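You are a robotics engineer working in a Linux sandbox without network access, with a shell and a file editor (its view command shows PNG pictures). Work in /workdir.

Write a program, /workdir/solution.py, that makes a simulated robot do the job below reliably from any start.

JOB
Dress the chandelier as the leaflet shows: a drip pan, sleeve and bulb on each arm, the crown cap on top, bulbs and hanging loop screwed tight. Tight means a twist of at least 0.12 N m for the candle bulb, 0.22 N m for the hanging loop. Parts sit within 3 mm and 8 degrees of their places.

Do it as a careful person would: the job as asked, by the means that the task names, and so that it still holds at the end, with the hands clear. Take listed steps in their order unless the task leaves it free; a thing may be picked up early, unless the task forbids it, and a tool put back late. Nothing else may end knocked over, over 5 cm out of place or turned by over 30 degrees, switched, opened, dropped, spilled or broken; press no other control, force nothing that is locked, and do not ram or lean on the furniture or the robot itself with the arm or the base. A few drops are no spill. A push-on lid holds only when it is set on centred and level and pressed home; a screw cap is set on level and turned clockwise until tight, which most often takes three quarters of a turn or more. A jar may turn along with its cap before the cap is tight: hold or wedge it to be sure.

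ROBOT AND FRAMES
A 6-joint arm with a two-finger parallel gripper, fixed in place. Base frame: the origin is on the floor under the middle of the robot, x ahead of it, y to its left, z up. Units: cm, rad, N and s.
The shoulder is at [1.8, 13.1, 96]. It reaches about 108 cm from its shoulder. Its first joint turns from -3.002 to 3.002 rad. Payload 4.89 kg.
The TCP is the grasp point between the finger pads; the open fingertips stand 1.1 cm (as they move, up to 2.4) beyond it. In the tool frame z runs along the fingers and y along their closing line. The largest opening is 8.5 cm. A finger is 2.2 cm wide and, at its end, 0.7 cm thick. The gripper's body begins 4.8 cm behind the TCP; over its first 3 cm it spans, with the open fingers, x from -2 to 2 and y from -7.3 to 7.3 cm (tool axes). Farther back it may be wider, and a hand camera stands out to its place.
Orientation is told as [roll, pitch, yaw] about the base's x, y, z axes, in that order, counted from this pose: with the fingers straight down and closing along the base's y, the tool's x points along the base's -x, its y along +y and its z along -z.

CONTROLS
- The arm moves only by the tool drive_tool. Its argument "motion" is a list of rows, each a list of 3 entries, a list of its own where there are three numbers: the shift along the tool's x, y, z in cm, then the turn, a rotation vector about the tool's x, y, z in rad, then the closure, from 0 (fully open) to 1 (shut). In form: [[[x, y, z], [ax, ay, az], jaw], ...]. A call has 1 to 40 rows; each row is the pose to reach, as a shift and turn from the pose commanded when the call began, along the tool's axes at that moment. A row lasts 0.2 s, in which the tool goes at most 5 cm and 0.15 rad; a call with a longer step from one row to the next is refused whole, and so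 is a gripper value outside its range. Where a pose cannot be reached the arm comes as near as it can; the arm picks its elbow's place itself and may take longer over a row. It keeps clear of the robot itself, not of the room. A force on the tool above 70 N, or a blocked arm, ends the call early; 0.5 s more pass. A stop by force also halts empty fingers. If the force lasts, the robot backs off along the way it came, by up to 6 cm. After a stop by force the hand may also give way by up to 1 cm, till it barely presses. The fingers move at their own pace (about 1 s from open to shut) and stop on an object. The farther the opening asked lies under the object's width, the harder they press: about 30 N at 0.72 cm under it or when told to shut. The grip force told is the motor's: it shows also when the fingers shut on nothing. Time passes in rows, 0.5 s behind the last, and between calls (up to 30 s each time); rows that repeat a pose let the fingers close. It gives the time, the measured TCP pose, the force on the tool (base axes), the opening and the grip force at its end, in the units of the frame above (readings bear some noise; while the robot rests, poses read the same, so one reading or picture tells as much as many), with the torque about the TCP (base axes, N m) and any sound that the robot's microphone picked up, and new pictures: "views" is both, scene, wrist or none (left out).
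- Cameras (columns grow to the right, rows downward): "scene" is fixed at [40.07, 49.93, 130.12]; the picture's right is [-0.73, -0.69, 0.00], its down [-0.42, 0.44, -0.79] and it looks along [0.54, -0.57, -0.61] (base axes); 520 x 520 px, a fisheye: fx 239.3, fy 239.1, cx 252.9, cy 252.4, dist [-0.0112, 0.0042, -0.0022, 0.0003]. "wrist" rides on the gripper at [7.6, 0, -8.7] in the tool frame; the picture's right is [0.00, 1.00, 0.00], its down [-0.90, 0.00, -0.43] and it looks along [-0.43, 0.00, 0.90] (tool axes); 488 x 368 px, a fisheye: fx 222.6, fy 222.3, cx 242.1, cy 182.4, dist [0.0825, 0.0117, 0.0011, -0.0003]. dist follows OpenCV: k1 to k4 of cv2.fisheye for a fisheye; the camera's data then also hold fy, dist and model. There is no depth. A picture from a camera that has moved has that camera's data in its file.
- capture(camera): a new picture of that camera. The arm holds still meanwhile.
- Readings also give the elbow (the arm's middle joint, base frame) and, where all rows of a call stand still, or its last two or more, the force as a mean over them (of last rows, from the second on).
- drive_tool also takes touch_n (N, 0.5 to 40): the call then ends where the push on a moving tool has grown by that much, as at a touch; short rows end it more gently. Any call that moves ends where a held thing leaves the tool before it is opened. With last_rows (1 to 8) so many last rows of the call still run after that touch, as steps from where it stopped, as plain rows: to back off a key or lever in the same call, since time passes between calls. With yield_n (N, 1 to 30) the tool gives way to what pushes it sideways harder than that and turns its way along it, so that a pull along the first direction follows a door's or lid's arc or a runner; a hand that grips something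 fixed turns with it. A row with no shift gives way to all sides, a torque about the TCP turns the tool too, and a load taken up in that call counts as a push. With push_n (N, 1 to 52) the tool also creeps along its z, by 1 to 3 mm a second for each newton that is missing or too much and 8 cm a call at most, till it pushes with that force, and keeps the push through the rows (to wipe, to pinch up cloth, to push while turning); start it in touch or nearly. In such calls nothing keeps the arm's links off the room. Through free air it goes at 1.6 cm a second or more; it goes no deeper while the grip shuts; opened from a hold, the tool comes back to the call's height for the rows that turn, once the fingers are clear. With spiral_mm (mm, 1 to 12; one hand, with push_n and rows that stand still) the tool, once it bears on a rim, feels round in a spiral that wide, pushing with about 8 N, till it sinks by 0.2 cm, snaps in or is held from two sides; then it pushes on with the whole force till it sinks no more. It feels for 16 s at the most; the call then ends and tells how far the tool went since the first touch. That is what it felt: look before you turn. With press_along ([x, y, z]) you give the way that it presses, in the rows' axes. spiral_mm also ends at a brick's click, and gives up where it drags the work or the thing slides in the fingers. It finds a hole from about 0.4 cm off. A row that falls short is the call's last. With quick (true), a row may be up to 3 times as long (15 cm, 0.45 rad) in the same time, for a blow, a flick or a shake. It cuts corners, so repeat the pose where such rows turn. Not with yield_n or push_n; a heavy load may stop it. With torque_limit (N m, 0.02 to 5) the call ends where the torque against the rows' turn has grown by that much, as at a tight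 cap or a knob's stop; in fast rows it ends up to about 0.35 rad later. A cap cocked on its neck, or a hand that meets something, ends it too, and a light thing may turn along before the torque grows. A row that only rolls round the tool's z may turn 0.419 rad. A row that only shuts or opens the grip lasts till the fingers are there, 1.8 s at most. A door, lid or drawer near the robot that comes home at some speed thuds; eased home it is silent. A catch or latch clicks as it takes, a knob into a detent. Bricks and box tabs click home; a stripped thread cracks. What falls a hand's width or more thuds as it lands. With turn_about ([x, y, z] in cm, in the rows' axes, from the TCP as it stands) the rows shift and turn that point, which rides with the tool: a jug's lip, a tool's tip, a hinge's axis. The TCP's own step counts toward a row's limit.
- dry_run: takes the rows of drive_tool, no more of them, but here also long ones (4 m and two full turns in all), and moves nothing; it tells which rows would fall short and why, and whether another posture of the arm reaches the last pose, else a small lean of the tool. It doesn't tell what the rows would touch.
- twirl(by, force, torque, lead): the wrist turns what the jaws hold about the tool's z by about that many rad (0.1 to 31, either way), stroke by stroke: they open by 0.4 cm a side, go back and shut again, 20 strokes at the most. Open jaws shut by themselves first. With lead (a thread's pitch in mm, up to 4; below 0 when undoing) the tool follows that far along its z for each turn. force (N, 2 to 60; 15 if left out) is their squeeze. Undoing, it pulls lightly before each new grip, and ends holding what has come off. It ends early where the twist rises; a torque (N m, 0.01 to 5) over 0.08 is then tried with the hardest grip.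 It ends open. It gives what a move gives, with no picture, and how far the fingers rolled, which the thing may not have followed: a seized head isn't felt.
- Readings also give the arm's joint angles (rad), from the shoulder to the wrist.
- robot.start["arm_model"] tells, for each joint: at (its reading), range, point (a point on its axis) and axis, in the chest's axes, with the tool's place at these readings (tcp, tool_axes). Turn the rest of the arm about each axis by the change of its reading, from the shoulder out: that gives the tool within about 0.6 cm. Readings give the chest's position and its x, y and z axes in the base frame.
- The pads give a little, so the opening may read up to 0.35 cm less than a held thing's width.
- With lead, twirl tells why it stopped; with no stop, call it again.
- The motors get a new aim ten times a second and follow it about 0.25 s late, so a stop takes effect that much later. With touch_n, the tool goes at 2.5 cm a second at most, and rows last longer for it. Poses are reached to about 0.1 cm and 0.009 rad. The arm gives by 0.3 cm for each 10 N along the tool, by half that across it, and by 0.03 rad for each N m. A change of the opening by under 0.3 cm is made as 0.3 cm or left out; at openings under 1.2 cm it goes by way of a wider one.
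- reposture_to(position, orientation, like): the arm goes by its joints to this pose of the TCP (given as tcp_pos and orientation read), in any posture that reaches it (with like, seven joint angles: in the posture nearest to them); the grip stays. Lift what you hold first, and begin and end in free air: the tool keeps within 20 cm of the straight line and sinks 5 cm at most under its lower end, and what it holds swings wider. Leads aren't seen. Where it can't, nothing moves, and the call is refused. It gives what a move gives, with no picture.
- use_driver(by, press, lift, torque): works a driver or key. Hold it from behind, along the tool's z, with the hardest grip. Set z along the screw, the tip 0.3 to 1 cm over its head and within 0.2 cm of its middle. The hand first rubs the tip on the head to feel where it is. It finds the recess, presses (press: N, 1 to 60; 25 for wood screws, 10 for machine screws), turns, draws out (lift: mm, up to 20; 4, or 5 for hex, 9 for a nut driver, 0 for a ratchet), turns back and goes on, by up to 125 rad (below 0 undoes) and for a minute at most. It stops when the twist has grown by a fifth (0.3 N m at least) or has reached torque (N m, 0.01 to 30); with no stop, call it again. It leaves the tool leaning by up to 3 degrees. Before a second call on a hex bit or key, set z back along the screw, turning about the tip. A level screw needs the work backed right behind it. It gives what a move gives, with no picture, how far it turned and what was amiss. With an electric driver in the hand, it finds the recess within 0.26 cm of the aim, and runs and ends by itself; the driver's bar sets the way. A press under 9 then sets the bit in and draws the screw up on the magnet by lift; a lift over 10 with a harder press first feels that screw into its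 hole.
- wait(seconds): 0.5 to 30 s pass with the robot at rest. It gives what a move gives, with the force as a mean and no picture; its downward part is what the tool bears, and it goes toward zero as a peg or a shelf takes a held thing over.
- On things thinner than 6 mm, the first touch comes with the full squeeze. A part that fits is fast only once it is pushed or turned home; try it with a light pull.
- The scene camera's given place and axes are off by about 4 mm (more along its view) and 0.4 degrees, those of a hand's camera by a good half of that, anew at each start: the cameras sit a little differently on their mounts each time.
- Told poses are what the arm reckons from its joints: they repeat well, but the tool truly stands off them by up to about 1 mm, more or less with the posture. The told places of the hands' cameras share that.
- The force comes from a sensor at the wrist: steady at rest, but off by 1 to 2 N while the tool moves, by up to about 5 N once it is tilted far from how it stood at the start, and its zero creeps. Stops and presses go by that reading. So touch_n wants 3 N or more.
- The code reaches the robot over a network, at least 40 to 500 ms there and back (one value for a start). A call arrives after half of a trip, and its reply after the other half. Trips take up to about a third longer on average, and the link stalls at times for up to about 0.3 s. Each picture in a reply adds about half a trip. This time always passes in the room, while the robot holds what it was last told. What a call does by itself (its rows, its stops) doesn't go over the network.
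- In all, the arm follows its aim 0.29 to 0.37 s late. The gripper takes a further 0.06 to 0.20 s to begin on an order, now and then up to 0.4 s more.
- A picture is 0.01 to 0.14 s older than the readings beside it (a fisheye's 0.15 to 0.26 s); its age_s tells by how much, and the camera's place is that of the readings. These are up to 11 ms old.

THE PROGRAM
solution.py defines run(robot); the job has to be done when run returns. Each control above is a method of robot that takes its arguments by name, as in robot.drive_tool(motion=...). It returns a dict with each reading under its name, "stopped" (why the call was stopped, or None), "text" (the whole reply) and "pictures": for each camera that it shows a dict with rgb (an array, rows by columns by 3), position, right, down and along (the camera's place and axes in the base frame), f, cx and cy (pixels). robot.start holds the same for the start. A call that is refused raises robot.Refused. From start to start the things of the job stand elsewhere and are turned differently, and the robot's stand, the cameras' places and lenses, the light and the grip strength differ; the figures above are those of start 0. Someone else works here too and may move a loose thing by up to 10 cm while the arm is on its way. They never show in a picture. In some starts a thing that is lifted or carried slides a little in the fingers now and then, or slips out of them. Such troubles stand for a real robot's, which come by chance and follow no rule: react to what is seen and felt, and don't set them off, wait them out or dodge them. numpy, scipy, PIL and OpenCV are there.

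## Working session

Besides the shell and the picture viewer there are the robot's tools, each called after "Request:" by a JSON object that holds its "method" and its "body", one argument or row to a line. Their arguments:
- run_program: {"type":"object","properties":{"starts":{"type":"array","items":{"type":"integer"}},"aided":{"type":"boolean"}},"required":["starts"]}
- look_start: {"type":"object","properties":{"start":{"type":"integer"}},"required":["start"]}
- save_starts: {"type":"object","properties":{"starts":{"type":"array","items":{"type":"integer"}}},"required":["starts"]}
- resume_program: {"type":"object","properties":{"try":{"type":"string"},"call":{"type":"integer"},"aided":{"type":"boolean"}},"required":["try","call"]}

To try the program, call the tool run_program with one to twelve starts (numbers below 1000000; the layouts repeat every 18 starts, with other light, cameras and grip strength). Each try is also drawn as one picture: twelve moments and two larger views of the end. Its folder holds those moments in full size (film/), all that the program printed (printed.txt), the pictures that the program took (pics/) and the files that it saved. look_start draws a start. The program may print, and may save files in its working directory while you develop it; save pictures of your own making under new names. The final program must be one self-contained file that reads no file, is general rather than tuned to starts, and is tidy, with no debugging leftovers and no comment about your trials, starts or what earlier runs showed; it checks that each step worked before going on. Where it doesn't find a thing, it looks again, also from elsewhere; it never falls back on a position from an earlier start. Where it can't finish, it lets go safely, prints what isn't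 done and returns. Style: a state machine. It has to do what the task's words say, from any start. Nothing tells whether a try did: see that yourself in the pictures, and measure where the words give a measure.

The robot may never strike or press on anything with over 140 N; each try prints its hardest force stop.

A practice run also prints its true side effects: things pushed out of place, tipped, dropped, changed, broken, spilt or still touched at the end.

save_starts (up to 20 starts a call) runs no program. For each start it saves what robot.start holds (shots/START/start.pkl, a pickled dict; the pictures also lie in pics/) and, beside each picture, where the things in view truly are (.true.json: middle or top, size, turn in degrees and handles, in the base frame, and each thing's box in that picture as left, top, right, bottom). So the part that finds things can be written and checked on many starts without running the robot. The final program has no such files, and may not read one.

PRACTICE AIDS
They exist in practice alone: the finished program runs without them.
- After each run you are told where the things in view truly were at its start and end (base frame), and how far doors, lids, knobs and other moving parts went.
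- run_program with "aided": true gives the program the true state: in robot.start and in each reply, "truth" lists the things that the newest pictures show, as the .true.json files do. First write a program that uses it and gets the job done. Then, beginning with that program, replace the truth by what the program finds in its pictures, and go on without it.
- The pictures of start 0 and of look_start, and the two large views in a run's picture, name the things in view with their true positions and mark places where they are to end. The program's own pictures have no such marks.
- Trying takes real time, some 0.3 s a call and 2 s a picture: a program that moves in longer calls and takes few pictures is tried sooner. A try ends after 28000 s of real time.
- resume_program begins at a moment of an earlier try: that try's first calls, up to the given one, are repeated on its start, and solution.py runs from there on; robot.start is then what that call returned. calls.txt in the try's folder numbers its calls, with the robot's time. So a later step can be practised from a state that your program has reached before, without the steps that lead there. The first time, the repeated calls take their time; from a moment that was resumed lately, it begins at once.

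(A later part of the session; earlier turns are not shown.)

Request:
{"method": "run_program", "body": {
  "starts": [24,30,32,33,18,20,25,27,31],
  "aided": true
}}

```text
start 24: the program ran to its end; ended at 170 s after 46 calls; force stops 0; side effects: none; picture: runs/025_start24/film.png
truly, at the start (base frame, cm): drip pan middle [85.2, -21.0, 74.8], turned 108.0 degrees; candle sleeve middle [75.0, -37.1, 77.5], turned -13.0 degrees; drip pan middle [97.9, -24.0, 74.8], turned 130.0 degrees; candle sleeve middle [81.7, -29.3, 77.5], turned 49.0 degrees; drip pan middle [57.0, -39.5, 74.8], turned -92.0 degrees; candle sleeve middle [86.2, -32.5, 77.5], turned 37.0 degrees; drip pan middle [39.2, -70.4, 74.8], turned 20.0 degrees; candle sleeve middle [80.3, -8.9, 77.5], turned -105.0 degrees; crown cap middle [59.5, -58.4, 74.7], turned -132.0 degrees; candle bulb middle [35.0, -60.4, 75.7], turned -158.0 degrees; candle bulb middle [45.0, -75.9, 75.7], turned -167.0 degrees; candle bulb middle [44.2, -41.2, 75.7], turned 128.0 degrees; candle bulb middle [51.7, -83.1, 75.7], turned -122.0 degrees; hanging loop middle [69.6, -62.5, 75.0], turned -91.0 degrees
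truly, at the end (base frame, cm): drip pan middle [85.2, -21.0, 74.8], turned 108.0 degrees; candle sleeve middle [75.0, -37.1, 77.5], turned -13.0 degrees; drip pan middle [97.9, -24.0, 74.8], turned 130.0 degrees; candle sleeve middle [81.7, -29.3, 77.5], turned 49.0 degrees; drip pan middle [57.0, -39.5, 74.8], turned -92.0 degrees; candle sleeve middle [86.2, -32.5, 77.5], turned 37.0 degrees; drip pan middle [39.2, -70.4, 74.8], turned 20.0 degrees; candle sleeve middle [80.3, -8.9, 77.5], turned -105.0 degrees; crown cap middle [59.5, -58.4, 74.7], turned -132.0 degrees; candle bulb middle [35.0, -60.4, 75.7], turned -158.0 degrees; candle bulb middle [45.0, -75.9, 75.7], turned -167.0 degrees; candle bulb middle [44.2, -41.2, 75.7], turned 128.0 degrees; candle bulb middle [51.7, -83.1, 75.7], turned -122.0 degrees; hanging loop middle [71.6, -60.0, 75.0], turned -84.0 degrees
carry: there is no way with the hanging loop
carry: there is no way with the hanging loop
carry: there is no way with the hanging loop
carry: there is no way with the hanging loop
carry: there is no way with the hanging loop
carry: there is no way with the hanging loop
carry: there is no way with the hanging loop
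carry: there is no way with the hanging loop
Not done: a drip pan is not on.
Not done: a drip pan is not on.
Not done: a drip pan is not on.
Not done: a drip pan is not on.
Not done: a candle sleeve is not on.
Not done: a candle sleeve is not on.
Not done: a candle sleeve is not on.
Not done: a candle sleeve is not on.
Not done: a candle bulb is not on.
Not done: a candle bulb is not on.
Not done: a candle bulb is not on.
Not done: a candle bulb is not on.
Not done: a crown cap is not on.
Not done: a hanging loop is not on.

start 30: the program ran to its end; ended at 994 s after 324 calls; force stops 0; side effects: none; picture: runs/025_start30/film.png
truly, at the start (base frame, cm): drip pan middle [65.7, -57.1, 74.8], turned -95.0 degrees; candle sleeve middle [81.8, -54.6, 78.7], turned -72.0 degrees; drip pan middle [92.8, -35.7, 74.8], turned 94.0 degrees; candle sleeve middle [81.3, -26.0, 77.5], turned 166.0 degrees; drip pan middle [92.7, -58.1, 74.8], turned 125.0 degrees; candle sleeve middle [96.6, -27.8, 77.5], turned -137.0 degrees; drip pan middle [47.2, -44.1, 74.8], turned 8.0 degrees; candle sleeve middle [74.4, -31.5, 77.5], turned -169.0 degrees; crown cap middle [56.5, -35.8, 74.7], turned -68.0 degrees; candle bulb middle [23.5, -50.4, 75.7], turned -88.0 degrees; candle bulb middle [70.3, -43.5, 75.7], turned 76.0 degrees; candle bulb middle [39.5, -33.6, 75.7], turned -7.0 degrees; candle bulb middle [49.5, -63.3, 75.7], turned 153.0 degrees; hanging loop middle [25.0, -40.5, 75.0], turned 20.0 degrees
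truly, at the end (base frame, cm): drip pan middle [50.1, -56.4, 83.6], turned -95.0 degrees; candle sleeve middle [81.8, -54.6, 78.7], turned -72.0 degrees; drip pan middle [50.0, -36.6, 83.6], turned -98.0 degrees; candle sleeve middle [81.3, -26.0, 77.5], turned 166.0 degrees; drip pan middle [92.7, -58.1, 74.8], turned 125.0 degrees; candle sleeve middle [96.6, -27.8, 77.5], turned -137.0 degrees; drip pan middle [69.9, -36.7, 83.6], turned 8.0 degrees; candle sleeve middle [74.4, -31.5, 77.5], turned -169.0 degrees; crown cap middle [56.5, -35.8, 74.7], turned -68.0 degrees; candle bulb middle [23.5, -50.4, 75.7], turned -88.0 degrees; candle bulb middle [23.9, -70.0, 75.7], turned 156.0 degrees; candle bulb middle [35.7, -75.7, 75.7], turned 33.0 degrees; candle bulb middle [11.1, -63.3, 75.7], turned 143.0 degrees; hanging loop middle [25.0, -40.5, 75.0], turned 20.0 degrees
grip: the fingers missed the candle bulb
choose: no drip pan is within reach
choose: no drip pan is within reach
choose: no drip pan is within reach
choose: no drip pan is within reach
choose: no drip pan is within reach
choose: no drip pan is within reach
choose: no drip pan is within reach
Not done: a drip pan is not on.
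Not done: a candle sleeve is not on.
Not done: a candle sleeve is not on.
Not done: a candle sleeve is not on.
Not done: a candle sleeve is not on.
Not done: a candle bulb is not on.
Not done: a candle bulb is not on.
Not done: a candle bulb is not on.
Not done: a candle bulb is not on.
Not done: a crown cap is not on.
Not done: a hanging loop is not on.

start 32: the program ran to its end; ended at 653 s after 202 calls; force stops 0; side effects: none; picture: runs/025_start32/film.png
truly, at the start (base frame, cm): drip pan middle [76.5, 14.6, 74.8], turned -111.0 degrees; candle sleeve middle [78.1, 3.0, 78.7], turned -136.0 degrees; drip pan middle [90.6, 20.7, 74.8], turned 123.0 degrees; candle sleeve middle [96.0, -6.0, 77.5], turned -53.0 degrees; drip pan middle [85.0, -5.9, 74.8], turned 176.0 degrees; candle sleeve middle [92.4, -19.0, 78.3], turned -27.0 degrees; drip pan middle [68.4, -57.4, 74.8], turned -167.0 degrees; candle sleeve middle [83.0, -12.1, 77.5], turned 7.0 degrees; crown cap middle [70.0, -31.1, 74.7], turned -44.0 degrees; candle bulb middle [84.2, -36.1, 75.7], turned 79.0 degrees; candle bulb middle [94.2, -34.5, 75.7], turned -43.0 degrees; candle bulb middle [76.5, -26.1, 75.7], turned 138.0 degrees; candle bulb middle [77.7, -15.6, 75.7], turned 130.0 degrees; hanging loop middle [85.9, -54.8, 75.0], turned 78.0 degrees
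truly, at the end (base frame, cm): drip pan middle [76.5, 14.6, 74.8], turned -111.0 degrees; candle sleeve middle [78.1, 3.0, 78.7], turned -136.0 degrees; drip pan middle [90.6, 20.7, 74.8], turned 123.0 degrees; candle sleeve middle [96.0, -6.0, 77.5], turned -53.0 degrees; drip pan middle [85.0, -5.9, 74.8], turned 176.0 degrees; candle sleeve middle [97.8, -17.8, 77.5], turned -39.0 degrees; drip pan middle [68.4, -57.4, 74.8], turned -167.0 degrees; candle sleeve middle [83.0, -12.1, 77.5], turned 7.0 degrees; crown cap middle [70.0, -31.1, 74.7], turned -44.0 degrees; candle bulb middle [84.2, -36.1, 75.7], turned 79.0 degrees; candle bulb middle [94.2, -34.5, 75.7], turned -43.0 degrees; candle bulb middle [74.1, -22.8, 75.7], turned 98.0 degrees; candle bulb middle [82.6, -59.1, 75.7], turned -160.0 degrees; hanging loop middle [73.9, 28.1, 75.0], turned 98.0 degrees
approach: no way leads to the candle sleeve
approach: no way leads to the candle sleeve
approach: no way leads to the candle sleeve
approach: no way leads to the candle sleeve
approach: no way leads to the candle sleeve
approach: no way leads to the candle sleeve
approach: no way leads to the candle sleeve
carry: there is no way with the candle sleeve
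Not done: a drip pan is not on.
Not done: a drip pan is not on.
Not done: a drip pan is not on.
Not done: a drip pan is not on.
Not done: a candle sleeve is not on.
Not done: a candle sleeve is not on.
Not done: a candle sleeve is not on.
Not done: a candle sleeve is not on.
Not done: a candle bulb is not on.
Not done: a candle bulb is not on.
Not done: a candle bulb is not on.
Not done: a candle bulb is not on.
Not done: a crown cap is not on.
Not done: a hanging loop is not on.

start 33: the program ran to its end; ended at 330 s after 96 calls; force stops 0; side effects: none; picture: runs/025_start33/film.png
truly, at the start (base frame, cm): drip pan middle [39.2, 2.4, 74.8], turned -153.0 degrees; candle sleeve middle [42.1, -21.7, 77.5], turned -25.0 degrees; drip pan middle [52.1, -4.9, 74.8], turned -134.0 degrees; candle sleeve middle [60.6, -9.1, 77.5], turned 151.0 degrees; drip pan middle [40.3, -9.3, 74.8], turned 155.0 degrees; candle sleeve middle [49.9, -32.5, 77.5], turned -26.0 degrees; drip pan middle [59.6, -63.5, 74.8], turned 67.0 degrees; candle sleeve middle [61.0, -30.1, 78.7], turned 163.0 degrees; crown cap middle [50.4, -64.7, 74.7], turned 150.0 degrees; candle bulb middle [67.4, -50.4, 75.7], turned -132.0 degrees; candle bulb middle [74.0, -50.2, 75.7], turned 148.0 degrees; candle bulb middle [43.7, -77.9, 75.7], turned -29.0 degrees; candle bulb middle [41.0, -57.7, 75.7], turned -87.0 degrees; hanging loop middle [48.2, -56.4, 75.0], turned -111.0 degrees
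truly, at the end (base frame, cm): drip pan middle [39.2, 2.4, 74.8], turned -153.0 degrees; candle sleeve middle [42.1, -21.7, 77.5], turned -25.0 degrees; drip pan middle [52.1, -4.9, 74.8], turned -134.0 degrees; candle sleeve middle [60.6, -9.1, 77.5], turned 151.0 degrees; drip pan middle [40.3, -9.3, 74.8], turned 155.0 degrees; candle sleeve middle [49.9, -32.5, 77.5], turned -26.0 degrees; drip pan middle [59.6, -63.5, 74.8], turned 67.0 degrees; candle sleeve middle [61.0, -30.1, 78.7], turned 163.0 degrees; crown cap middle [49.9, -65.0, 74.7], turned 146.0 degrees; candle bulb middle [58.6, -17.4, 75.7], turned -122.0 degrees; candle bulb middle [74.0, -50.2, 75.7], turned 148.0 degrees; candle bulb middle [43.7, -77.9, 75.7], turned -29.0 degrees; candle bulb middle [41.0, -57.7, 75.7], turned -87.0 degrees; hanging loop middle [51.4, -61.3, 75.0], turned -130.0 degrees
grip: stopped in row 5: the force on the tool changed by as much as was asked; the commanded pose now lies on the row's line, as far along as the tool got
carry: there is no way with the hanging loop
carry: there is no way with the hanging loop
carry: there is no way with the hanging loop
carry: there is no way with the hanging loop
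carry: there is no way with the hanging loop
carry: there is no way with the hanging loop
carry: there is no way with the hanging loop
Not done: a drip pan is not on.
Not done: a drip pan is not on.
Not done: a drip pan is not on.
Not done: a drip pan is not on.
Not done: a candle sleeve is not on.
Not done: a candle sleeve is not on.
Not done: a candle sleeve is not on.
Not done: a candle sleeve is not on.
Not done: a candle bulb is not on.
Not done: a candle bulb is not on.
Not done: a candle bulb is not on.
Not done: a candle bulb is not on.
Not done: a crown cap is not on.
Not done: a hanging loop is not on.

start 18: the program ran to its end; ended at 2638 s after 779 calls; force stops 0; side effects: none; picture: runs/025_start18/film.png
truly, at the start (base frame, cm): drip pan middle [74.1, 38.3, 74.8], turned 22.0 degrees; candle sleeve middle [65.7, 52.6, 77.5], turned 155.0 degrees; drip pan middle [61.1, 44.2, 74.8], turned 63.0 degrees; candle sleeve middle [64.7, 33.7, 77.5], turned 41.0 degrees; drip pan middle [72.0, 17.9, 74.8], turned -120.0 degrees; candle sleeve middle [59.8, 7.2, 77.5], turned 122.0 degrees; drip pan middle [50.2, 2.8, 74.8], turned -33.0 degrees; candle sleeve middle [79.3, 46.2, 77.5], turned 66.0 degrees; crown cap middle [57.8, -41.5, 74.7], turned -30.0 degrees; candle bulb middle [82.3, -11.0, 75.7], turned 140.0 degrees; candle bulb middle [51.7, -18.1, 75.7], turned 154.0 degrees; candle bulb middle [77.1, -8.8, 75.7], turned 31.0 degrees; candle bulb middle [87.5, 2.5, 75.7], turned 97.0 degrees; hanging loop middle [73.4, -39.2, 75.0], turned -5.0 degrees
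truly, at the end (base frame, cm): drip pan middle [81.5, 14.9, 83.6], turned 56.0 degrees; candle sleeve middle [61.6, 14.9, 86.7], turned -19.0 degrees; drip pan middle [61.5, -4.9, 83.6], turned 57.0 degrees; candle sleeve middle [81.4, -4.8, 86.7], turned -152.0 degrees; drip pan middle [61.6, 14.9, 83.6], turned -122.0 degrees; candle sleeve middle [61.6, -4.8, 86.7], turned -37.0 degrees; drip pan middle [81.4, -5.0, 83.6], turned -34.0 degrees; candle sleeve middle [81.4, 14.9, 86.7], turned -122.0 degrees; crown cap middle [71.5, 4.9, 98.0], turned 135.0 degrees; candle bulb middle [61.6, 14.9, 93.7], turned -107.0 degrees; candle bulb middle [81.4, -4.9, 93.7], turned -148.0 degrees; candle bulb middle [81.4, 14.9, 93.7], turned -99.0 degrees; candle bulb middle [61.6, -4.9, 93.7], turned -131.0 degrees; hanging loop middle [71.5, 5.0, 101.7], turned 65.0 degrees

start 20: the program ran to its end; ended at 2617 s after 783 calls; force stops 0; side effects: none; picture: runs/025_start20/film.png
truly, at the start (base frame, cm): drip pan middle [79.5, 15.4, 74.8], turned -10.0 degrees; candle sleeve middle [69.4, -5.3, 77.5], turned -115.0 degrees; drip pan middle [71.9, -14.0, 74.8], turned -77.0 degrees; candle sleeve middle [85.1, -19.7, 77.5], turned 162.0 degrees; drip pan middle [95.8, 4.2, 74.8], turned -98.0 degrees; candle sleeve middle [93.3, 12.1, 77.5], turned 30.0 degrees; drip pan middle [23.0, -33.8, 74.8], turned 136.0 degrees; candle sleeve middle [58.3, -7.3, 77.5], turned -37.0 degrees; crown cap middle [36.0, -44.2, 74.7], turned 5.0 degrees; candle bulb middle [57.6, -32.0, 75.7], turned -32.0 degrees; candle bulb middle [75.0, -27.6, 75.7], turned 37.0 degrees; candle bulb middle [28.5, -40.1, 75.7], turned -86.0 degrees; candle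 bulb middle [66.7, -29.2, 75.7], turned 144.0 degrees; hanging loop middle [52.8, -57.5, 75.0], turned -22.0 degrees
truly, at the end (base frame, cm): drip pan middle [47.1, -18.8, 83.6], turned -10.0 degrees; candle sleeve middle [47.1, -18.8, 86.7], turned 63.0 degrees; drip pan middle [61.2, -4.7, 83.6], turned -17.0 degrees; candle sleeve middle [61.1, -4.8, 86.7], turned -22.0 degrees; drip pan middle [61.2, -32.7, 83.6], turned -91.0 degrees; candle sleeve middle [75.2, -18.8, 86.7], turned -162.0 degrees; drip pan middle [75.1, -18.7, 83.6], turned 136.0 degrees; candle sleeve middle [61.2, -32.7, 86.7], turned 131.0 degrees; crown cap middle [61.1, -18.8, 98.0], turned 176.0 degrees; candle bulb middle [47.2, -18.7, 93.7], turned -86.0 degrees; candle bulb middle [61.2, -32.7, 93.7], turned -105.0 degrees; candle bulb middle [61.2, -4.7, 93.7], turned 94.0 degrees; candle bulb middle [75.2, -18.7, 93.7], turned -108.0 degrees; hanging loop middle [61.2, -18.7, 101.7], turned 50.0 degrees

start 25: the program ran to its end; ended at 2432 s after 715 calls; force stops 0; side effects: none; picture: runs/025_start25/film.png
truly, at the start (base frame, cm): drip pan middle [85.1, -2.3, 74.8], turned -46.0 degrees; candle sleeve middle [74.1, -11.2, 77.5], turned 57.0 degrees; drip pan middle [67.4, -25.8, 74.8], turned 57.0 degrees; candle sleeve middle [46.2, -34.3, 77.5], turned -63.0 degrees; drip pan middle [91.4, -25.4, 74.8], turned 118.0 degrees; candle sleeve middle [60.8, -54.5, 77.5], turned -146.0 degrees; drip pan middle [68.3, -72.5, 74.8], turned 129.0 degrees; candle sleeve middle [75.7, -56.2, 77.5], turned 65.0 degrees; crown cap middle [71.6, -60.1, 74.7], turned -45.0 degrees; candle bulb middle [32.5, -67.0, 75.7], turned 176.0 degrees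; candle bulb middle [26.1, -63.0, 75.7], turned -168.0 degrees; candle bulb middle [75.0, -48.3, 75.7], turned 9.0 degrees; candle bulb middle [82.2, -49.8, 75.7], turned 12.0 degrees; hanging loop middle [45.9, -81.5, 75.0], turned -162.0 degrees
truly, at the end (base frame, cm): drip pan middle [50.7, -43.5, 83.6], turned -48.0 degrees; candle sleeve middle [78.7, -43.5, 86.7], turned -92.0 degrees; drip pan middle [64.7, -57.5, 83.6], turned -104.0 degrees; candle sleeve middle [64.7, -57.5, 86.7], turned 106.0 degrees; drip pan middle [64.6, -29.5, 83.6], turned 125.0 degrees; candle sleeve middle [64.7, -29.5, 86.7], turned 25.0 degrees; drip pan middle [78.7, -43.5, 83.6], turned 129.0 degrees; candle sleeve middle [50.7, -43.6, 86.7], turned -127.0 degrees; crown cap middle [64.7, -43.6, 98.0], turned 126.0 degrees; candle bulb middle [50.7, -43.5, 93.7], turned -83.0 degrees; candle bulb middle [78.7, -43.5, 93.7], turned 124.0 degrees; candle bulb middle [64.7, -29.5, 93.7], turned -50.0 degrees; candle bulb middle [64.7, -57.5, 93.7], turned 29.0 degrees; hanging loop middle [64.7, -43.5, 101.7], turned 152.0 degrees

start 27: the program ran to its end; ended at 2637 s after 760 calls; force stops 0; side effects: none; picture: runs/025_start27/film.png
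truly, at the start (base frame, cm): drip pan middle [22.6, 61.4, 74.8], turned 40.0 degrees; candle sleeve middle [21.3, 48.3, 77.5], turned 66.0 degrees; drip pan middle [10.9, 70.1, 74.8], turned 176.0 degrees; candle sleeve middle [15.1, 75.6, 77.5], turned -38.0 degrees; drip pan middle [33.5, 73.0, 74.8], turned -145.0 degrees; candle sleeve middle [42.4, 55.2, 77.5], turned -9.0 degrees; drip pan middle [71.3, 15.5, 74.8], turned 0.0 degrees; candle sleeve middle [36.7, 53.4, 77.5], turned -26.0 degrees; crown cap middle [45.0, 38.0, 74.7], turned -50.0 degrees; candle bulb middle [86.5, 34.7, 75.7], turned 98.0 degrees; candle bulb middle [65.6, 6.9, 75.7], turned -109.0 degrees; candle bulb middle [50.5, 27.2, 75.7], turned 54.0 degrees; candle bulb middle [62.9, 58.0, 75.7], turned -171.0 degrees; hanging loop middle [75.4, 54.1, 75.0], turned 25.0 degrees
truly, at the end (base frame, cm): drip pan middle [40.1, 47.0, 83.6], turned 42.0 degrees; candle sleeve middle [54.1, 32.9, 86.7], turned -129.0 degrees; drip pan middle [54.2, 33.0, 83.6], turned 173.0 degrees; candle sleeve middle [68.1, 47.0, 86.7], turned 133.0 degrees; drip pan middle [54.0, 61.1, 83.6], turned -123.0 degrees; candle sleeve middle [54.2, 61.0, 86.7], turned 160.0 degrees; drip pan middle [68.1, 47.0, 83.6], turned -3.0 degrees; candle sleeve middle [40.1, 47.0, 86.7], turned 142.0 degrees; crown cap middle [54.2, 47.1, 98.0], turned 124.0 degrees; candle bulb middle [54.1, 61.0, 93.7], turned -21.0 degrees; candle bulb middle [54.1, 33.0, 93.7], turned -84.0 degrees; candle bulb middle [68.1, 47.0, 93.7], turned -86.0 degrees; candle bulb middle [40.1, 47.0, 93.7], turned -93.0 degrees; hanging loop middle [54.1, 47.0, 101.7], turned 130.0 degrees

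start 31: the program ran to its end; ended at 2843 s after 789 calls; force stops 0; side effects: none; picture: runs/025_start31/film.png
truly, at the start (base frame, cm): drip pan middle [61.4, 44.5, 74.8], turned 41.0 degrees; candle sleeve middle [64.9, 22.2, 77.5], turned -18.0 degrees; drip pan middle [82.8, 41.3, 74.8], turned 151.0 degrees; candle sleeve middle [81.9, 11.6, 77.5], turned -167.0 degrees; drip pan middle [75.1, 49.9, 74.8], turned 95.0 degrees; candle sleeve middle [58.6, 33.8, 77.5], turned 71.0 degrees; drip pan middle [80.6, -39.6, 74.8], turned 158.0 degrees; candle sleeve middle [66.7, 13.8, 77.5], turned -77.0 degrees; crown cap middle [79.8, -13.8, 74.7], turned 124.0 degrees; candle bulb middle [63.3, -11.4, 75.7], turned 120.0 degrees; candle bulb middle [69.3, -41.2, 75.7], turned -156.0 degrees; candle bulb middle [98.0, -35.9, 75.7], turned 128.0 degrees; candle bulb middle [64.7, 0.0, 75.7], turned 157.0 degrees; hanging loop middle [90.6, -5.6, 75.0], turned 50.0 degrees
truly, at the end (base frame, cm): drip pan middle [86.4, -9.9, 83.6], turned 44.0 degrees; candle sleeve middle [86.5, -9.9, 86.7], turned -171.0 degrees; drip pan middle [66.6, 9.9, 83.6], turned 178.0 degrees; candle sleeve middle [66.5, -9.9, 86.7], turned 3.0 degrees; drip pan middle [66.5, -9.9, 83.6], turned 98.0 degrees; candle sleeve middle [86.3, 9.9, 86.7], turned -121.0 degrees; drip pan middle [86.4, 9.9, 83.6], turned 164.0 degrees; candle sleeve middle [66.6, 9.9, 86.7], turned -75.0 degrees; crown cap middle [76.5, -0.1, 98.0], turned -64.0 degrees; candle bulb middle [86.4, 9.9, 93.7], turned -106.0 degrees; candle bulb middle [66.6, 9.9, 93.7], turned -85.0 degrees; candle bulb middle [86.4, -9.9, 93.7], turned 71.0 degrees; candle bulb middle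 [66.6, -9.9, 93.7], turned 122.0 degrees; hanging loop middle [76.5, 0.0, 101.7], turned 54.0 degrees
grip: stopped in row 10: the held thing left the tool; the commanded pose is now the measured one
carry: stopped in row 13: the held thing left the tool; the commanded pose is now the measured one
```

```bash
cd /workdir/dev; ls; wc -l src/*; nproc; free -g
```

```text
a1.py
base.py
build.sh
bundle.py
c1.py
cam.py
e1.py
e10.py
e2.py
e3.py
e4.py
e5.py
e6.py
e7.py
e8.py
e9.py
e_survey.py
ed.py
g1.py
h1.py
h2.py
inhand.py
kin.py
lib.py
m.png
m2.png
mis.py
mock0.py
mont.py
n1.py
o1.txt
o2.txt
p0.py
p1.py
p2.py
p3.py
p4.py
p5.py
p6.py
p7.py
par.sh
patch.py
probe.py
rec.py
sc.py
sc2.py
sheet.py
sheet_scene0.png
sheet_scene1.png
sheet_wrist0.png
sheet_wrist1.png
shots.py
src
src_021
st1.py
survey_prog.py
t.py
t1.py
t2.py
t3.py
t4.py
t5.py
t6.py
t7.py
tm.py
truth.py
v1.py
  178 src/10_head.py
   40 src/20_hand.py
  139 src/30_shapes.py
  211 src/40_view.py
  170 src/50_world.py
  296 src/55_plan.py
   73 src/60_arm.py
  382 src/70_job.py
 1489 total
2
               total        used        free      shared  buff/cache   available
Mem:               3           0           3           0           0           3
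Swap:              0           0           0
```

```bash
cd /workdir/dev; cat src/10_head.py src/20_hand.py src/30_shapes.py
```

```text
"""Dresses a four-light chandelier: drip pans, sleeves, bulbs, crown cap, hanging loop, in the leaflet's order.

The wrist camera surveys the table and calibrates itself on the chandelier. Each part is then measured, picked,
measured again in the hand, put on and checked; bulbs and loop are turned until the wrist feels them tight.
Lengths are in cm, angles in rad, all in the base frame unless a name says otherwise.
"""
import copy
import itertools
import math
from collections import namedtuple
from dataclasses import dataclass

import cv2
import numpy as np
from scipy.spatial import cKDTree
from scipy.spatial.transform import Rotation

UP = np.array([0., 0., 1.])
TABLE = 74.0


# ---------------------------------------------------------------- geometry

def unit(v):
    return v / np.linalg.norm(v, axis=-1, keepdims=True)


def heading(angle):
    return np.array([math.cos(angle), math.sin(angle), 0.])


def bearing(v):
    return math.atan2(v[1], v[0])


def turn(vector):
    return Rotation.from_rotvec(vector).as_matrix()


def turn_of(matrix):
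    return Rotation.from_matrix(matrix).as_rotvec()


def axes(z, x):
    """The frame with this z axis whose x axis is nearest to x."""
    z = unit(np.asarray(z, float))
    x = unit(x - z * (x @ z))
    return np.column_stack([x, np.cross(z, x), z])


def shortest_turn(a, b):
    """The rotation that takes direction a to direction b."""
    normal = np.cross(a, b)
    sine = np.linalg.norm(normal)
    return turn(normal / max(sine, 1e-9) * math.atan2(sine, a @ b))


def hand_axes(azimuth, tilt=0., roll=0.):
    """Tool axes: the camera looks toward azimuth, the fingers swing that way by tilt, and the jaws slope by roll."""
    angles = np.stack(np.broadcast_arrays(roll, -tilt, azimuth), -1)
    return Rotation.from_euler('xyz', angles).as_matrix() * (-1, 1, -1)


class Pose(namedtuple('Pose', 'p R')):
    """A place p and axes R (as columns), or a whole array of them."""

    @staticmethod
    def stack(poses):
        return Pose(np.array([a.p for a in poses]), np.array([a.R for a in poses]))

    def at(self, index):
        return Pose(self.p[index], self.R[index])

    def __mul__(self, other):
        return Pose(self.p + (self.R @ other.p[..., None])[..., 0], self.R @ other.R)

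    def inverse(self):
        return Pose(-self.R.T @ self.p, self.R.T)

    def apply(self, points):
        return points @ self.R.T + self.p

    def moved(self, shift):
        p = self.p + shift
        return Pose(p, np.broadcast_to(self.R, p.shape + (3,)).copy())

    def turned(self, rotation, about):
        return Pose(about + rotation @ (self.p - about), rotation @ self.R)

    def blend(self, other, share):
        return Pose(self.p + share * (other.p - self.p), self.R @ turn(share * turn_of(self.R.T @ other.R)))

    def gap(self, other):
        """Distance and angle to another pose."""
        return np.linalg.norm(other.p - self.p), np.linalg.norm(turn_of(self.R.T @ other.R))


def along(poses, step, angle):
    """The straight legs between poses, cut into pieces no longer than step and angle; without the first pose."""
    cut = []
    for a, b in zip(poses, poses[1:]):
        distance, swing = a.gap(b)
        n = max(1, math.ceil(distance / step), math.ceil(swing / angle))
        cut += [a.blend(b, i / n) for i in range(1, n)] + [b]
    return cut


class Kinematics:
    """Closed-form model of the six-joint arm, sized from the robot's own description."""
    LIVE = [0, 1, 3, 4, 5, 6]
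    # The number and radius of the spheres along upper arm, elbow, forearm and the three wrist housings.
    LINKS = [(6, 7.), (2, 7.), (13, 6.4), (5, 4.7), (6, 4.7), (6, 4.5)]
    RADII = np.concatenate([[radius] * count for count, radius in LINKS])
    NEAR_HAND = np.s_[17:23]        # those of them that the hand and its camera can fold back onto

    def __init__(self, start):
        model = start['arm_model']
        point, axis = np.array(model['point'])[self.LIVE], np.array(model['axis'])[self.LIVE]
        self.low, self.high = np.array(model['range'])[self.LIVE].T
        self.origin = np.array(start['chest position']) + point[0]

        def across(v):
            return np.linalg.norm(v - axis[1] * (v @ axis[1]))
        wrist = point[4] + axis[4] * ((point[5] - point[4]) @ axis[4])
        self.upper, self.fore = across(point[2] - point[1]), across(point[3] - point[2])
        self.side = (wrist - point[0]) @ axis[1]
        self.link = across(wrist - point[3])
        self.hand = np.linalg.norm(np.array(model['tcp']) - wrist)

    def chain(self, q):
        """For joint angles (n, 6): the tool's poses, and the centres (n, m, 3) of the spheres that enclose the arm."""
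        zero = np.zeros(len(q))
        out = np.stack([np.cos(q[:, 0]), np.sin(q[:, 0]), zero], 1)
        side = np.stack([-out[:, 1], out[:, 0], zero], 1)

        def lean(a):
            return out * np.sin(a)[:, None] + UP * np.cos(a)[:, None]
        pitch = q[:, 1] + q[:, 2] - q[:, 3]
        elbow = self.origin + self.upper * lean(q[:, 1])
        end = elbow + self.fore * lean(q[:, 1] + q[:, 2])
        link = lean(pitch + np.pi / 2)
        knee = end + self.side * side
        wrist = knee + self.link * link
        z = lean(pitch + np.pi) * np.sin(q[:, 4:5]) + side * np.cos(q[:, 4:5])
        x = -link * np.cos(q[:, 5:]) - np.cross(z, link) * np.sin(q[:, 5:])
        links = [((self.origin + elbow) / 2 + 13.8 * side, elbow + 13.8 * side), (elbow + 10 * side, elbow + 4 * side),
                 (elbow + .6 * side, end + .6 * side + 1.4 * unit(end - elbow)), (end, knee),
                 (knee - 3.5 * link, wrist), (wrist - 3.5 * z, wrist + 12 * z)]
        centres = np.hstack([np.linspace(a, b, count, axis=1) for (a, b), (count, _) in zip(links, self.LINKS)])
        return Pose(wrist + self.hand * z, np.stack([x, np.cross(z, x), z], 2)), centres

    def solve(self, poses):
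        """Joint angles (n, 6) for poses, and how far (rad) each stays from limits and singular postures."""
        p, R = poses.p.reshape(-1, 3), poses.R.reshape(-1, 3, 3)
        x, z = R[:, :, 0], R[:, :, 2]
        w = p - self.hand * z - self.origin
        flat = np.maximum(np.hypot(w[:, 0], w[:, 1]), self.side + 1e-6)
        q1 = np.arctan2(w[:, 1], w[:, 0]) - np.arcsin(self.side / flat)
        out = np.stack([np.cos(q1), np.sin(q1), 0 * q1], 1)
        q5 = np.arccos(np.clip(z[:, 1] * out[:, 0] - z[:, 0] * out[:, 1], -1, 1))
        pitch = np.arctan2(-(z * out).sum(1), -z[:, 2])
        link = out * np.cos(pitch)[:, None] - UP * np.sin(pitch)[:, None]
        q6 = np.arctan2(-(x * np.cross(z, link)).sum(1), -(x * link).sum(1))
        w = w - self.link * link
        r, h = (w * out).sum(1), w[:, 2]
        bend = (r * r + h * h - self.upper ** 2 - self.fore ** 2) / (2 * self.upper * self.fore)
        q3 = np.arccos(np.clip(bend, -1, 1))
        q2 = np.arctan2(r, h) - np.arctan2(self.fore * np.sin(q3), self.upper + self.fore * np.cos(q3))
        q = np.stack([q1, q2, q3, q2 + q3 - pitch, q5, q6], 1)
        slack = np.minimum(q - self.low, self.high - q).min(1) - .04
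        return q, np.minimum.reduce([slack, q3 - .15, 2.55 - q3, q5 - .35, np.pi - .35 - q5])

    def outward(self, point):
        """The azimuth in which the arm points when the hand is over this point."""
        w = point[:2] - self.origin[:2]
        return bearing(w) - math.asin(min(1., self.side / np.linalg.norm(w)))


# ---------------------------------------------------------------- the hand

OPEN = 8.5
PAD = 1.1           # half the width of a finger pad


def fingertip(opening):
    """How far the fingertips stand beyond the TCP; the linkage pushes them out as it closes."""
    return math.sqrt(5.71 ** 2 - (opening / 2 - .54) ** 2) - 3.19


def hand_boxes(opening):
    """Boxes (n, 2, 3: low and high corner) that enclose the gripper and its camera, in the tool frame."""
    h, tip = opening / 2, fingertip(opening)
    wide = 6.4 + .12 * opening
    finger = [[(-PAD, h, tip - 1.6), (PAD, h + .8, tip)],
              [(-1.3, h, tip - 4.2), (1.3, h + 1.45, tip - 1.6)],
              [(-2, h, -4.8), (2, h + 3.2, tip - 4)],
              [(-1.45, h, -4.8), (1.45, (h + 3.2 + wide) / 2, -3.1)]]
    mirrored = [[(a[0], -b[1], a[2]), (b[0], -a[1], b[2])] for a, b in finger]
    body = [[(-2, -h - 2.8, -9.9), (2, h + 2.8, -4.8)],
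            [(-1.45, -wide, -9.9), (1.45, wide, -4.8)],
            [(-5.9, -2.2, -12.8), (3.3, 2.2, -6.4)],
            [(3.3, -1., -13.2), (7., 1., -10.5)],
            [(6.3, -1.6, -12.2), (10.2, 1.6, -8.2)]]
    return np.array(finger + mirrored + body)


def hand_gap(poses, opening, spheres):
    """How far the hand stays from some spheres in each of a row of poses, up to a few cm."""
    gap, boxes, middles = np.full(len(poses.p), 3.), hand_boxes(opening), poses.p - 4 * poses.R[:, :, 2]
    spheres = spheres[((spheres[:, :3] > middles.min(0) - 17) & (spheres[:, :3] < middles.max(0) + 17)).all(1)]
    local = np.float32(spheres[:, :3]) @ np.float32(poses.R) - np.float32(poses.p[:, None] @ poses.R)
    x, y, z = local[..., 0], local[..., 1], local[..., 2]
    pose, sphere = np.nonzero((abs(x - 2) < 11) & (abs(y) < 10.5) & (abs(z + 5.5) < 11))
    x, y, z = (abs(v[pose, sphere] - np.float32((low + high) / 2)[:, None]) - np.float32((high - low) / 2)[:, None]
               for v, (low, high) in zip((x, y, z), boxes.T))
    outside = np.sqrt(np.maximum(x, 0) ** 2 + np.maximum(y, 0) ** 2 + np.maximum(z, 0) ** 2)
    np.minimum.at(gap, pose, (outside + np.minimum(np.maximum(np.maximum(x, y), z), 0)).min(0) - spheres[sphere, 3])
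    return gap
# ---------------------------------------------------------------- the things

def lathe(*profile, at=(0, 0)):
    """Points on the surface of revolution with these (radius, height) corners."""
    a = np.linspace(0, 2 * np.pi, 40, endpoint=False)
    return np.vstack([np.column_stack([at[0] + r * np.cos(a), at[1] + r * np.sin(a), 0 * a + z]) for r, z in profile])


def corners(low, high):
    return np.array(list(itertools.product(*zip(low, high))), float)


def hoop(radius, z, size, n):
    """Spheres (rows of x, y, z, radius) round a level circle."""
    return np.array([[*(radius * heading(2 * np.pi * i / n))[:2], z, size] for i in range(n)])


def beads(*path):
    """Overlapping spheres along a path of (x, y, z, radius)."""
    path = np.array(path, float)
    return np.vstack([np.linspace(a, b, 2 + int(np.linalg.norm((b - a)[:3]) / min(a[3], b[3])), endpoint=False)
                      for a, b in zip(path, path[1:])] + [path[-1:]])


def slab(length, width, top, size):
    """Spheres that fill a plate up to its top."""
    x, y = (np.linspace(size * .8 - s / 2, s / 2 - size * .8, round(s / size / 1.3)) for s in (length, width))
    return np.array([[a, b, top - size * .85, size] for a in x for b in y])


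def placed(pose, spheres):
    return np.column_stack([pose.apply(spheres[:, :3]), spheres[:, 3]])


def fourfold(spheres):
    return np.vstack([placed(Pose(np.zeros(3), turn(UP * i * np.pi / 2)), spheres) for i in range(4)])


# A shape has convex pieces, each with its colour, for its outline; spheres for clearance; and its ways of resting.
# A part's own z is its axis, and its origin is the end that goes on first.
@dataclass(eq=False)
class Shape:
    name: str
    pieces: list
    spheres: np.ndarray
    rests: list


UPRIGHT = Pose(np.zeros(3), np.eye(3))


def lying(middle, height, droop=0.):
    """Resting along x, with the axis at this height at its middle."""
    R = turn([0, np.pi / 2 + droop, 0]) @ turn(UP * np.pi / 2)
    return Pose(UP * height - R @ (UP * middle), R)


GLASS = [(.9, 2.2), (1.42, 3.3), (1.68, 4.3), (1.74, 5.15), (1.66, 6.1), (1.42, 7.2), (.92, 8.5), (.28, 9.6), (.1, 9.7)]
RING = placed(Pose(UP * 3.9, turn([np.pi / 2, 0, 0])), hoop(1.695, 0, .385, 32))
BALL = np.array([heading(i * 2.4) * math.sqrt(1 - z * z) + UP * z for i, z in enumerate(np.linspace(-1, 1, 60))])

PAN = Shape('drip pan', [('bronze', lathe((1.2, 0), (2.8, .88), (2.8, 1.55)))],
            np.vstack([hoop(2.4, 1.2, .45, 24), hoop(1.6, .55, .5, 14)]), [UPRIGHT])
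SLEEVE = Shape('candle sleeve', [('pale', lathe((1.26, 0), (1.26, 7.12)))],
               np.vstack([beads((0, 0, 1.2, 1.28), (0, 0, 5.9, 1.28)), hoop(.9, 6.8, .38, 10), hoop(.9, .3, .38, 10)]),
               [UPRIGHT, lying(3.55, 1.2)])
BULB = Shape('candle bulb', [('white', lathe(*GLASS)), ('white', lathe((.85, 1.5), (.9, 2.3))),
                             ('pale', lathe((.25, 0), (.53, .4), (.53, 1.6)))],
             beads((0, 0, .5, .58), (0, 0, 1.3, .6), (0, 0, 2.2, 1.05), (0, 0, 3.5, 1.45), (0, 0, 5.15, 1.75),
                   (0, 0, 7, 1.42), (0, 0, 8.4, .92), (0, 0, 9.3, .42)), [lying(4.85, 1.73)])
CAP = Shape('crown cap', [('bronze', lathe((2.36, 0), (2.36, .9), (.9, 1.5)))],
            np.vstack([hoop(1.98, .48, .47, 20), hoop(1.1, .9, .55, 10)]), [UPRIGHT])
LOOP = Shape('hanging loop', [('pale', lathe((1.4, 0), (1.4, .9), (1.15, 1.55), (.7, 2.2))),
                              ('pale', (RING[:, None, :3] + .385 * BALL).reshape(-1, 3))],
             np.vstack([RING, hoop(.97, .45, .47, 10), [[0, 0, 1.15, 1.2]]]), [lying(3., 1., .227)])
ORDER = [PAN] * 4 + [SLEEVE] * 4 + [BULB] * 4 + [CAP, LOOP]

SOCKET_RADIUS, SOCKET_TOP, STUD_TOP = 14., 15.88, 25.92
SOCKET = Shape('socket', [('dark', lathe((.9, 8.78), (.9, SOCKET_TOP)))],
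               np.vstack([beads((0, 0, 9.4, .95), (0, 0, SOCKET_TOP - .9, .95)), hoop(.6, SOCKET_TOP - .3, .35, 8)]), [])
STUD = Shape('stud', [('brass', lathe((.47, 23.3), (.47, STUD_TOP)))], beads((0, 0, 23.5, .5), (0, 0, STUD_TOP - .4, .5)), [])
SOCKETS = Shape('sockets', [('dark', SOCKET.pieces[0][1] + SOCKET_RADIUS * heading(i * np.pi / 2)) for i in range(4)],
                fourfold(SOCKET.spheres + (SOCKET_RADIUS, 0, 0, 0)), [UPRIGHT])
DIAGONAL = Pose(np.zeros(3), turn(UP * np.pi / 4))
ARM = [(2.4, 6), (3.4, 7), (4.65, 7.3), (5.7, 6.5), (8.2, 3.7), (9.5, 2.75), (11, 2.35), (12.5, 2.9), (13.4, 4.2), (14, 6.3), (14, 8)]
WIRE = [(7.4, 4.9), (6.5, 7.85), (5.9, 11.1), (5.4, 18.1), (4.9, 20.4), (3.75, 21.7), (2.3, 22.1)]
BRANCH = np.vstack([beads(*((r, 0, z, .48) for r, z in ARM)), beads(*((r, 0, z, .45) for r, z in WIRE)),
                    hoop(.8, 8.4, .45, 8) + (SOCKET_RADIUS, 0, 0, 0)])
STEM = np.vstack([beads((0, 0, 1, 1.7), (0, 0, 6, 2.1)), hoop(2, 7.4, .7, 14), beads((0, 0, 8, .9), (0, 0, 21, .9)),
                  hoop(1.3, 22.5, .85, 10), hoop(1.3, 21.6, .85, 10)])
CHANDELIER = Shape('chandelier', SOCKETS.pieces + STUD.pieces + [('dark', DIAGONAL.apply(corners((-6, -6, 0), (6, 6, .6))))],
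                   np.vstack([SOCKETS.spheres, STUD.spheres, fourfold(BRANCH), STEM, placed(DIAGONAL, slab(12, 12, .85, .6))]),
                   [UPRIGHT])

BLOCK = Shape('bulb block', [('wood', corners((-14, -3, 0), (14, 3, 2.6)))],
              np.vstack([slab(28, 6, 2.6, .65), slab(28, 6, 1.4, .65)]), [UPRIGHT])
BOARD = Shape('peg board', [('wood', corners((-14, -3, 0), (14, 3, 1.2)))],
              np.vstack([slab(28, 6, 1.2, .65)] + [[[x, 0, 2.1, .75]] for x in (-11, -3.65, 3.65, 11)]), [UPRIGHT])
LEANING = Pose(np.array([0, 9.1, 12.7]), turn([.947, 0, 0]))
LEAFLET = Shape('leaflet', [('white', LEANING.apply(corners((-20.9, -15.6, -.1), (20.9, 15.6, 0)))),
                            ('white', corners((-20.9, 0, 0), (20.9, 18.2, .1)))],
                np.vstack([placed(LEANING, slab(42.4, 31.8, .4, 1.4)), beads((-20, 2, 0, 1.3), (-20, 17.5, 0, 1.3)),
                           beads((20, 2, 0, 1.3), (20, 17.5, 0, 1.3))]), [UPRIGHT])


def station(height, tilt=0.):
    return Pose(UP * height, turn([tilt, 0, 0]))


# A grip closes across the z axis of a frame in the part, centred on its origin unless aside says otherwise. Its pitch,
# in degrees, is the angle between the fingers and this axis, positive with the camera low: best, least and greatest.
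# A part goes onto the chandelier only in a firm grip; the others serve to move it out of a corner.
Grip = namedtuple('Grip', 'frame width best least most firm aside', defaults=(False, 0.))
EYE = station(3.9, -1.798)
GRIPS = {PAN: [Grip(station(1.3), 5.55, 0, 0, 48, True)],
         SLEEVE: [Grip(station(6.), 2.5, 10, 0, 150, True), Grip(station(4.4), 2.5, 45, 30, 150, True)],
         BULB: [Grip(station(5.15), 3.45, 45, 0, 150, True), Grip(station(7.2), 3.3, 90, 25, 150),
                Grip(station(3.2), 3.3, 90, 25, 150), Grip(station(.3), 1.3, 90, 60, 155)],
         CAP: [Grip(station(.7), 4.7, 0, 0, 30, True)],
         LOOP: [Grip(station(.7), 2.6, 68, 60, 155, True), Grip(EYE, 4.15, 0, 0, 30),
                Grip(EYE, 1.45, 0, 0, 30, aside=1.4), Grip(EYE, 1.45, 0, 0, 30, aside=-1.4)]}

# How a part is mounted: what shows of its post; and the heights of its origin above the table where it meets the
# post, below which it is surely on, where it comes to rest, and where it ends.
Mount = namedtuple('Mount', 'post entry caught rest home')
SLEEVED = Shape('sleeved socket', [('pale', lathe((1.26, 9.4), (1.26, 16.27)))], SOCKET.spheres, [])
CAPPED = Shape('capped stud', STUD.pieces + [('bronze', CAP.pieces[0][1] + UP * 23.27)], STUD.spheres, [])
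MOUNTS = {PAN: Mount(SOCKET, SOCKET_TOP, 13., 8.8, 8.8),
          SLEEVE: Mount(SOCKET, SOCKET_TOP, 12.5, 9.15, 9.15),
          BULB: Mount(SLEEVED, 16.3, 15.95, 15.55, 14.85),
          CAP: Mount(STUD, STUD_TOP, 23.9, 23.27, 23.27),
          LOOP: Mount(CAPPED, STUD_TOP, 25.78, 25.6, 24.7)}

# How a part is screwed: the height on it that the fingertips reach down to, its width there, the openings that hold
# and clear it, the hand's tilts in degrees, the thread's lead per turn, and the twist in N m that it is given.
Thread = namedtuple('Thread', 'height width holding clearing tilts lead twist')
NOTCHES = 144       # steps of the hand in one turn
THREADS = {BULB: Thread(3.9, 3.45, 2.8, 5., (0, 8, 16, 24, 32, 40), .25, .19),
           LOOP: Thread(2.75, .77, 0., 5.5, (0,), .15, .38)}
```

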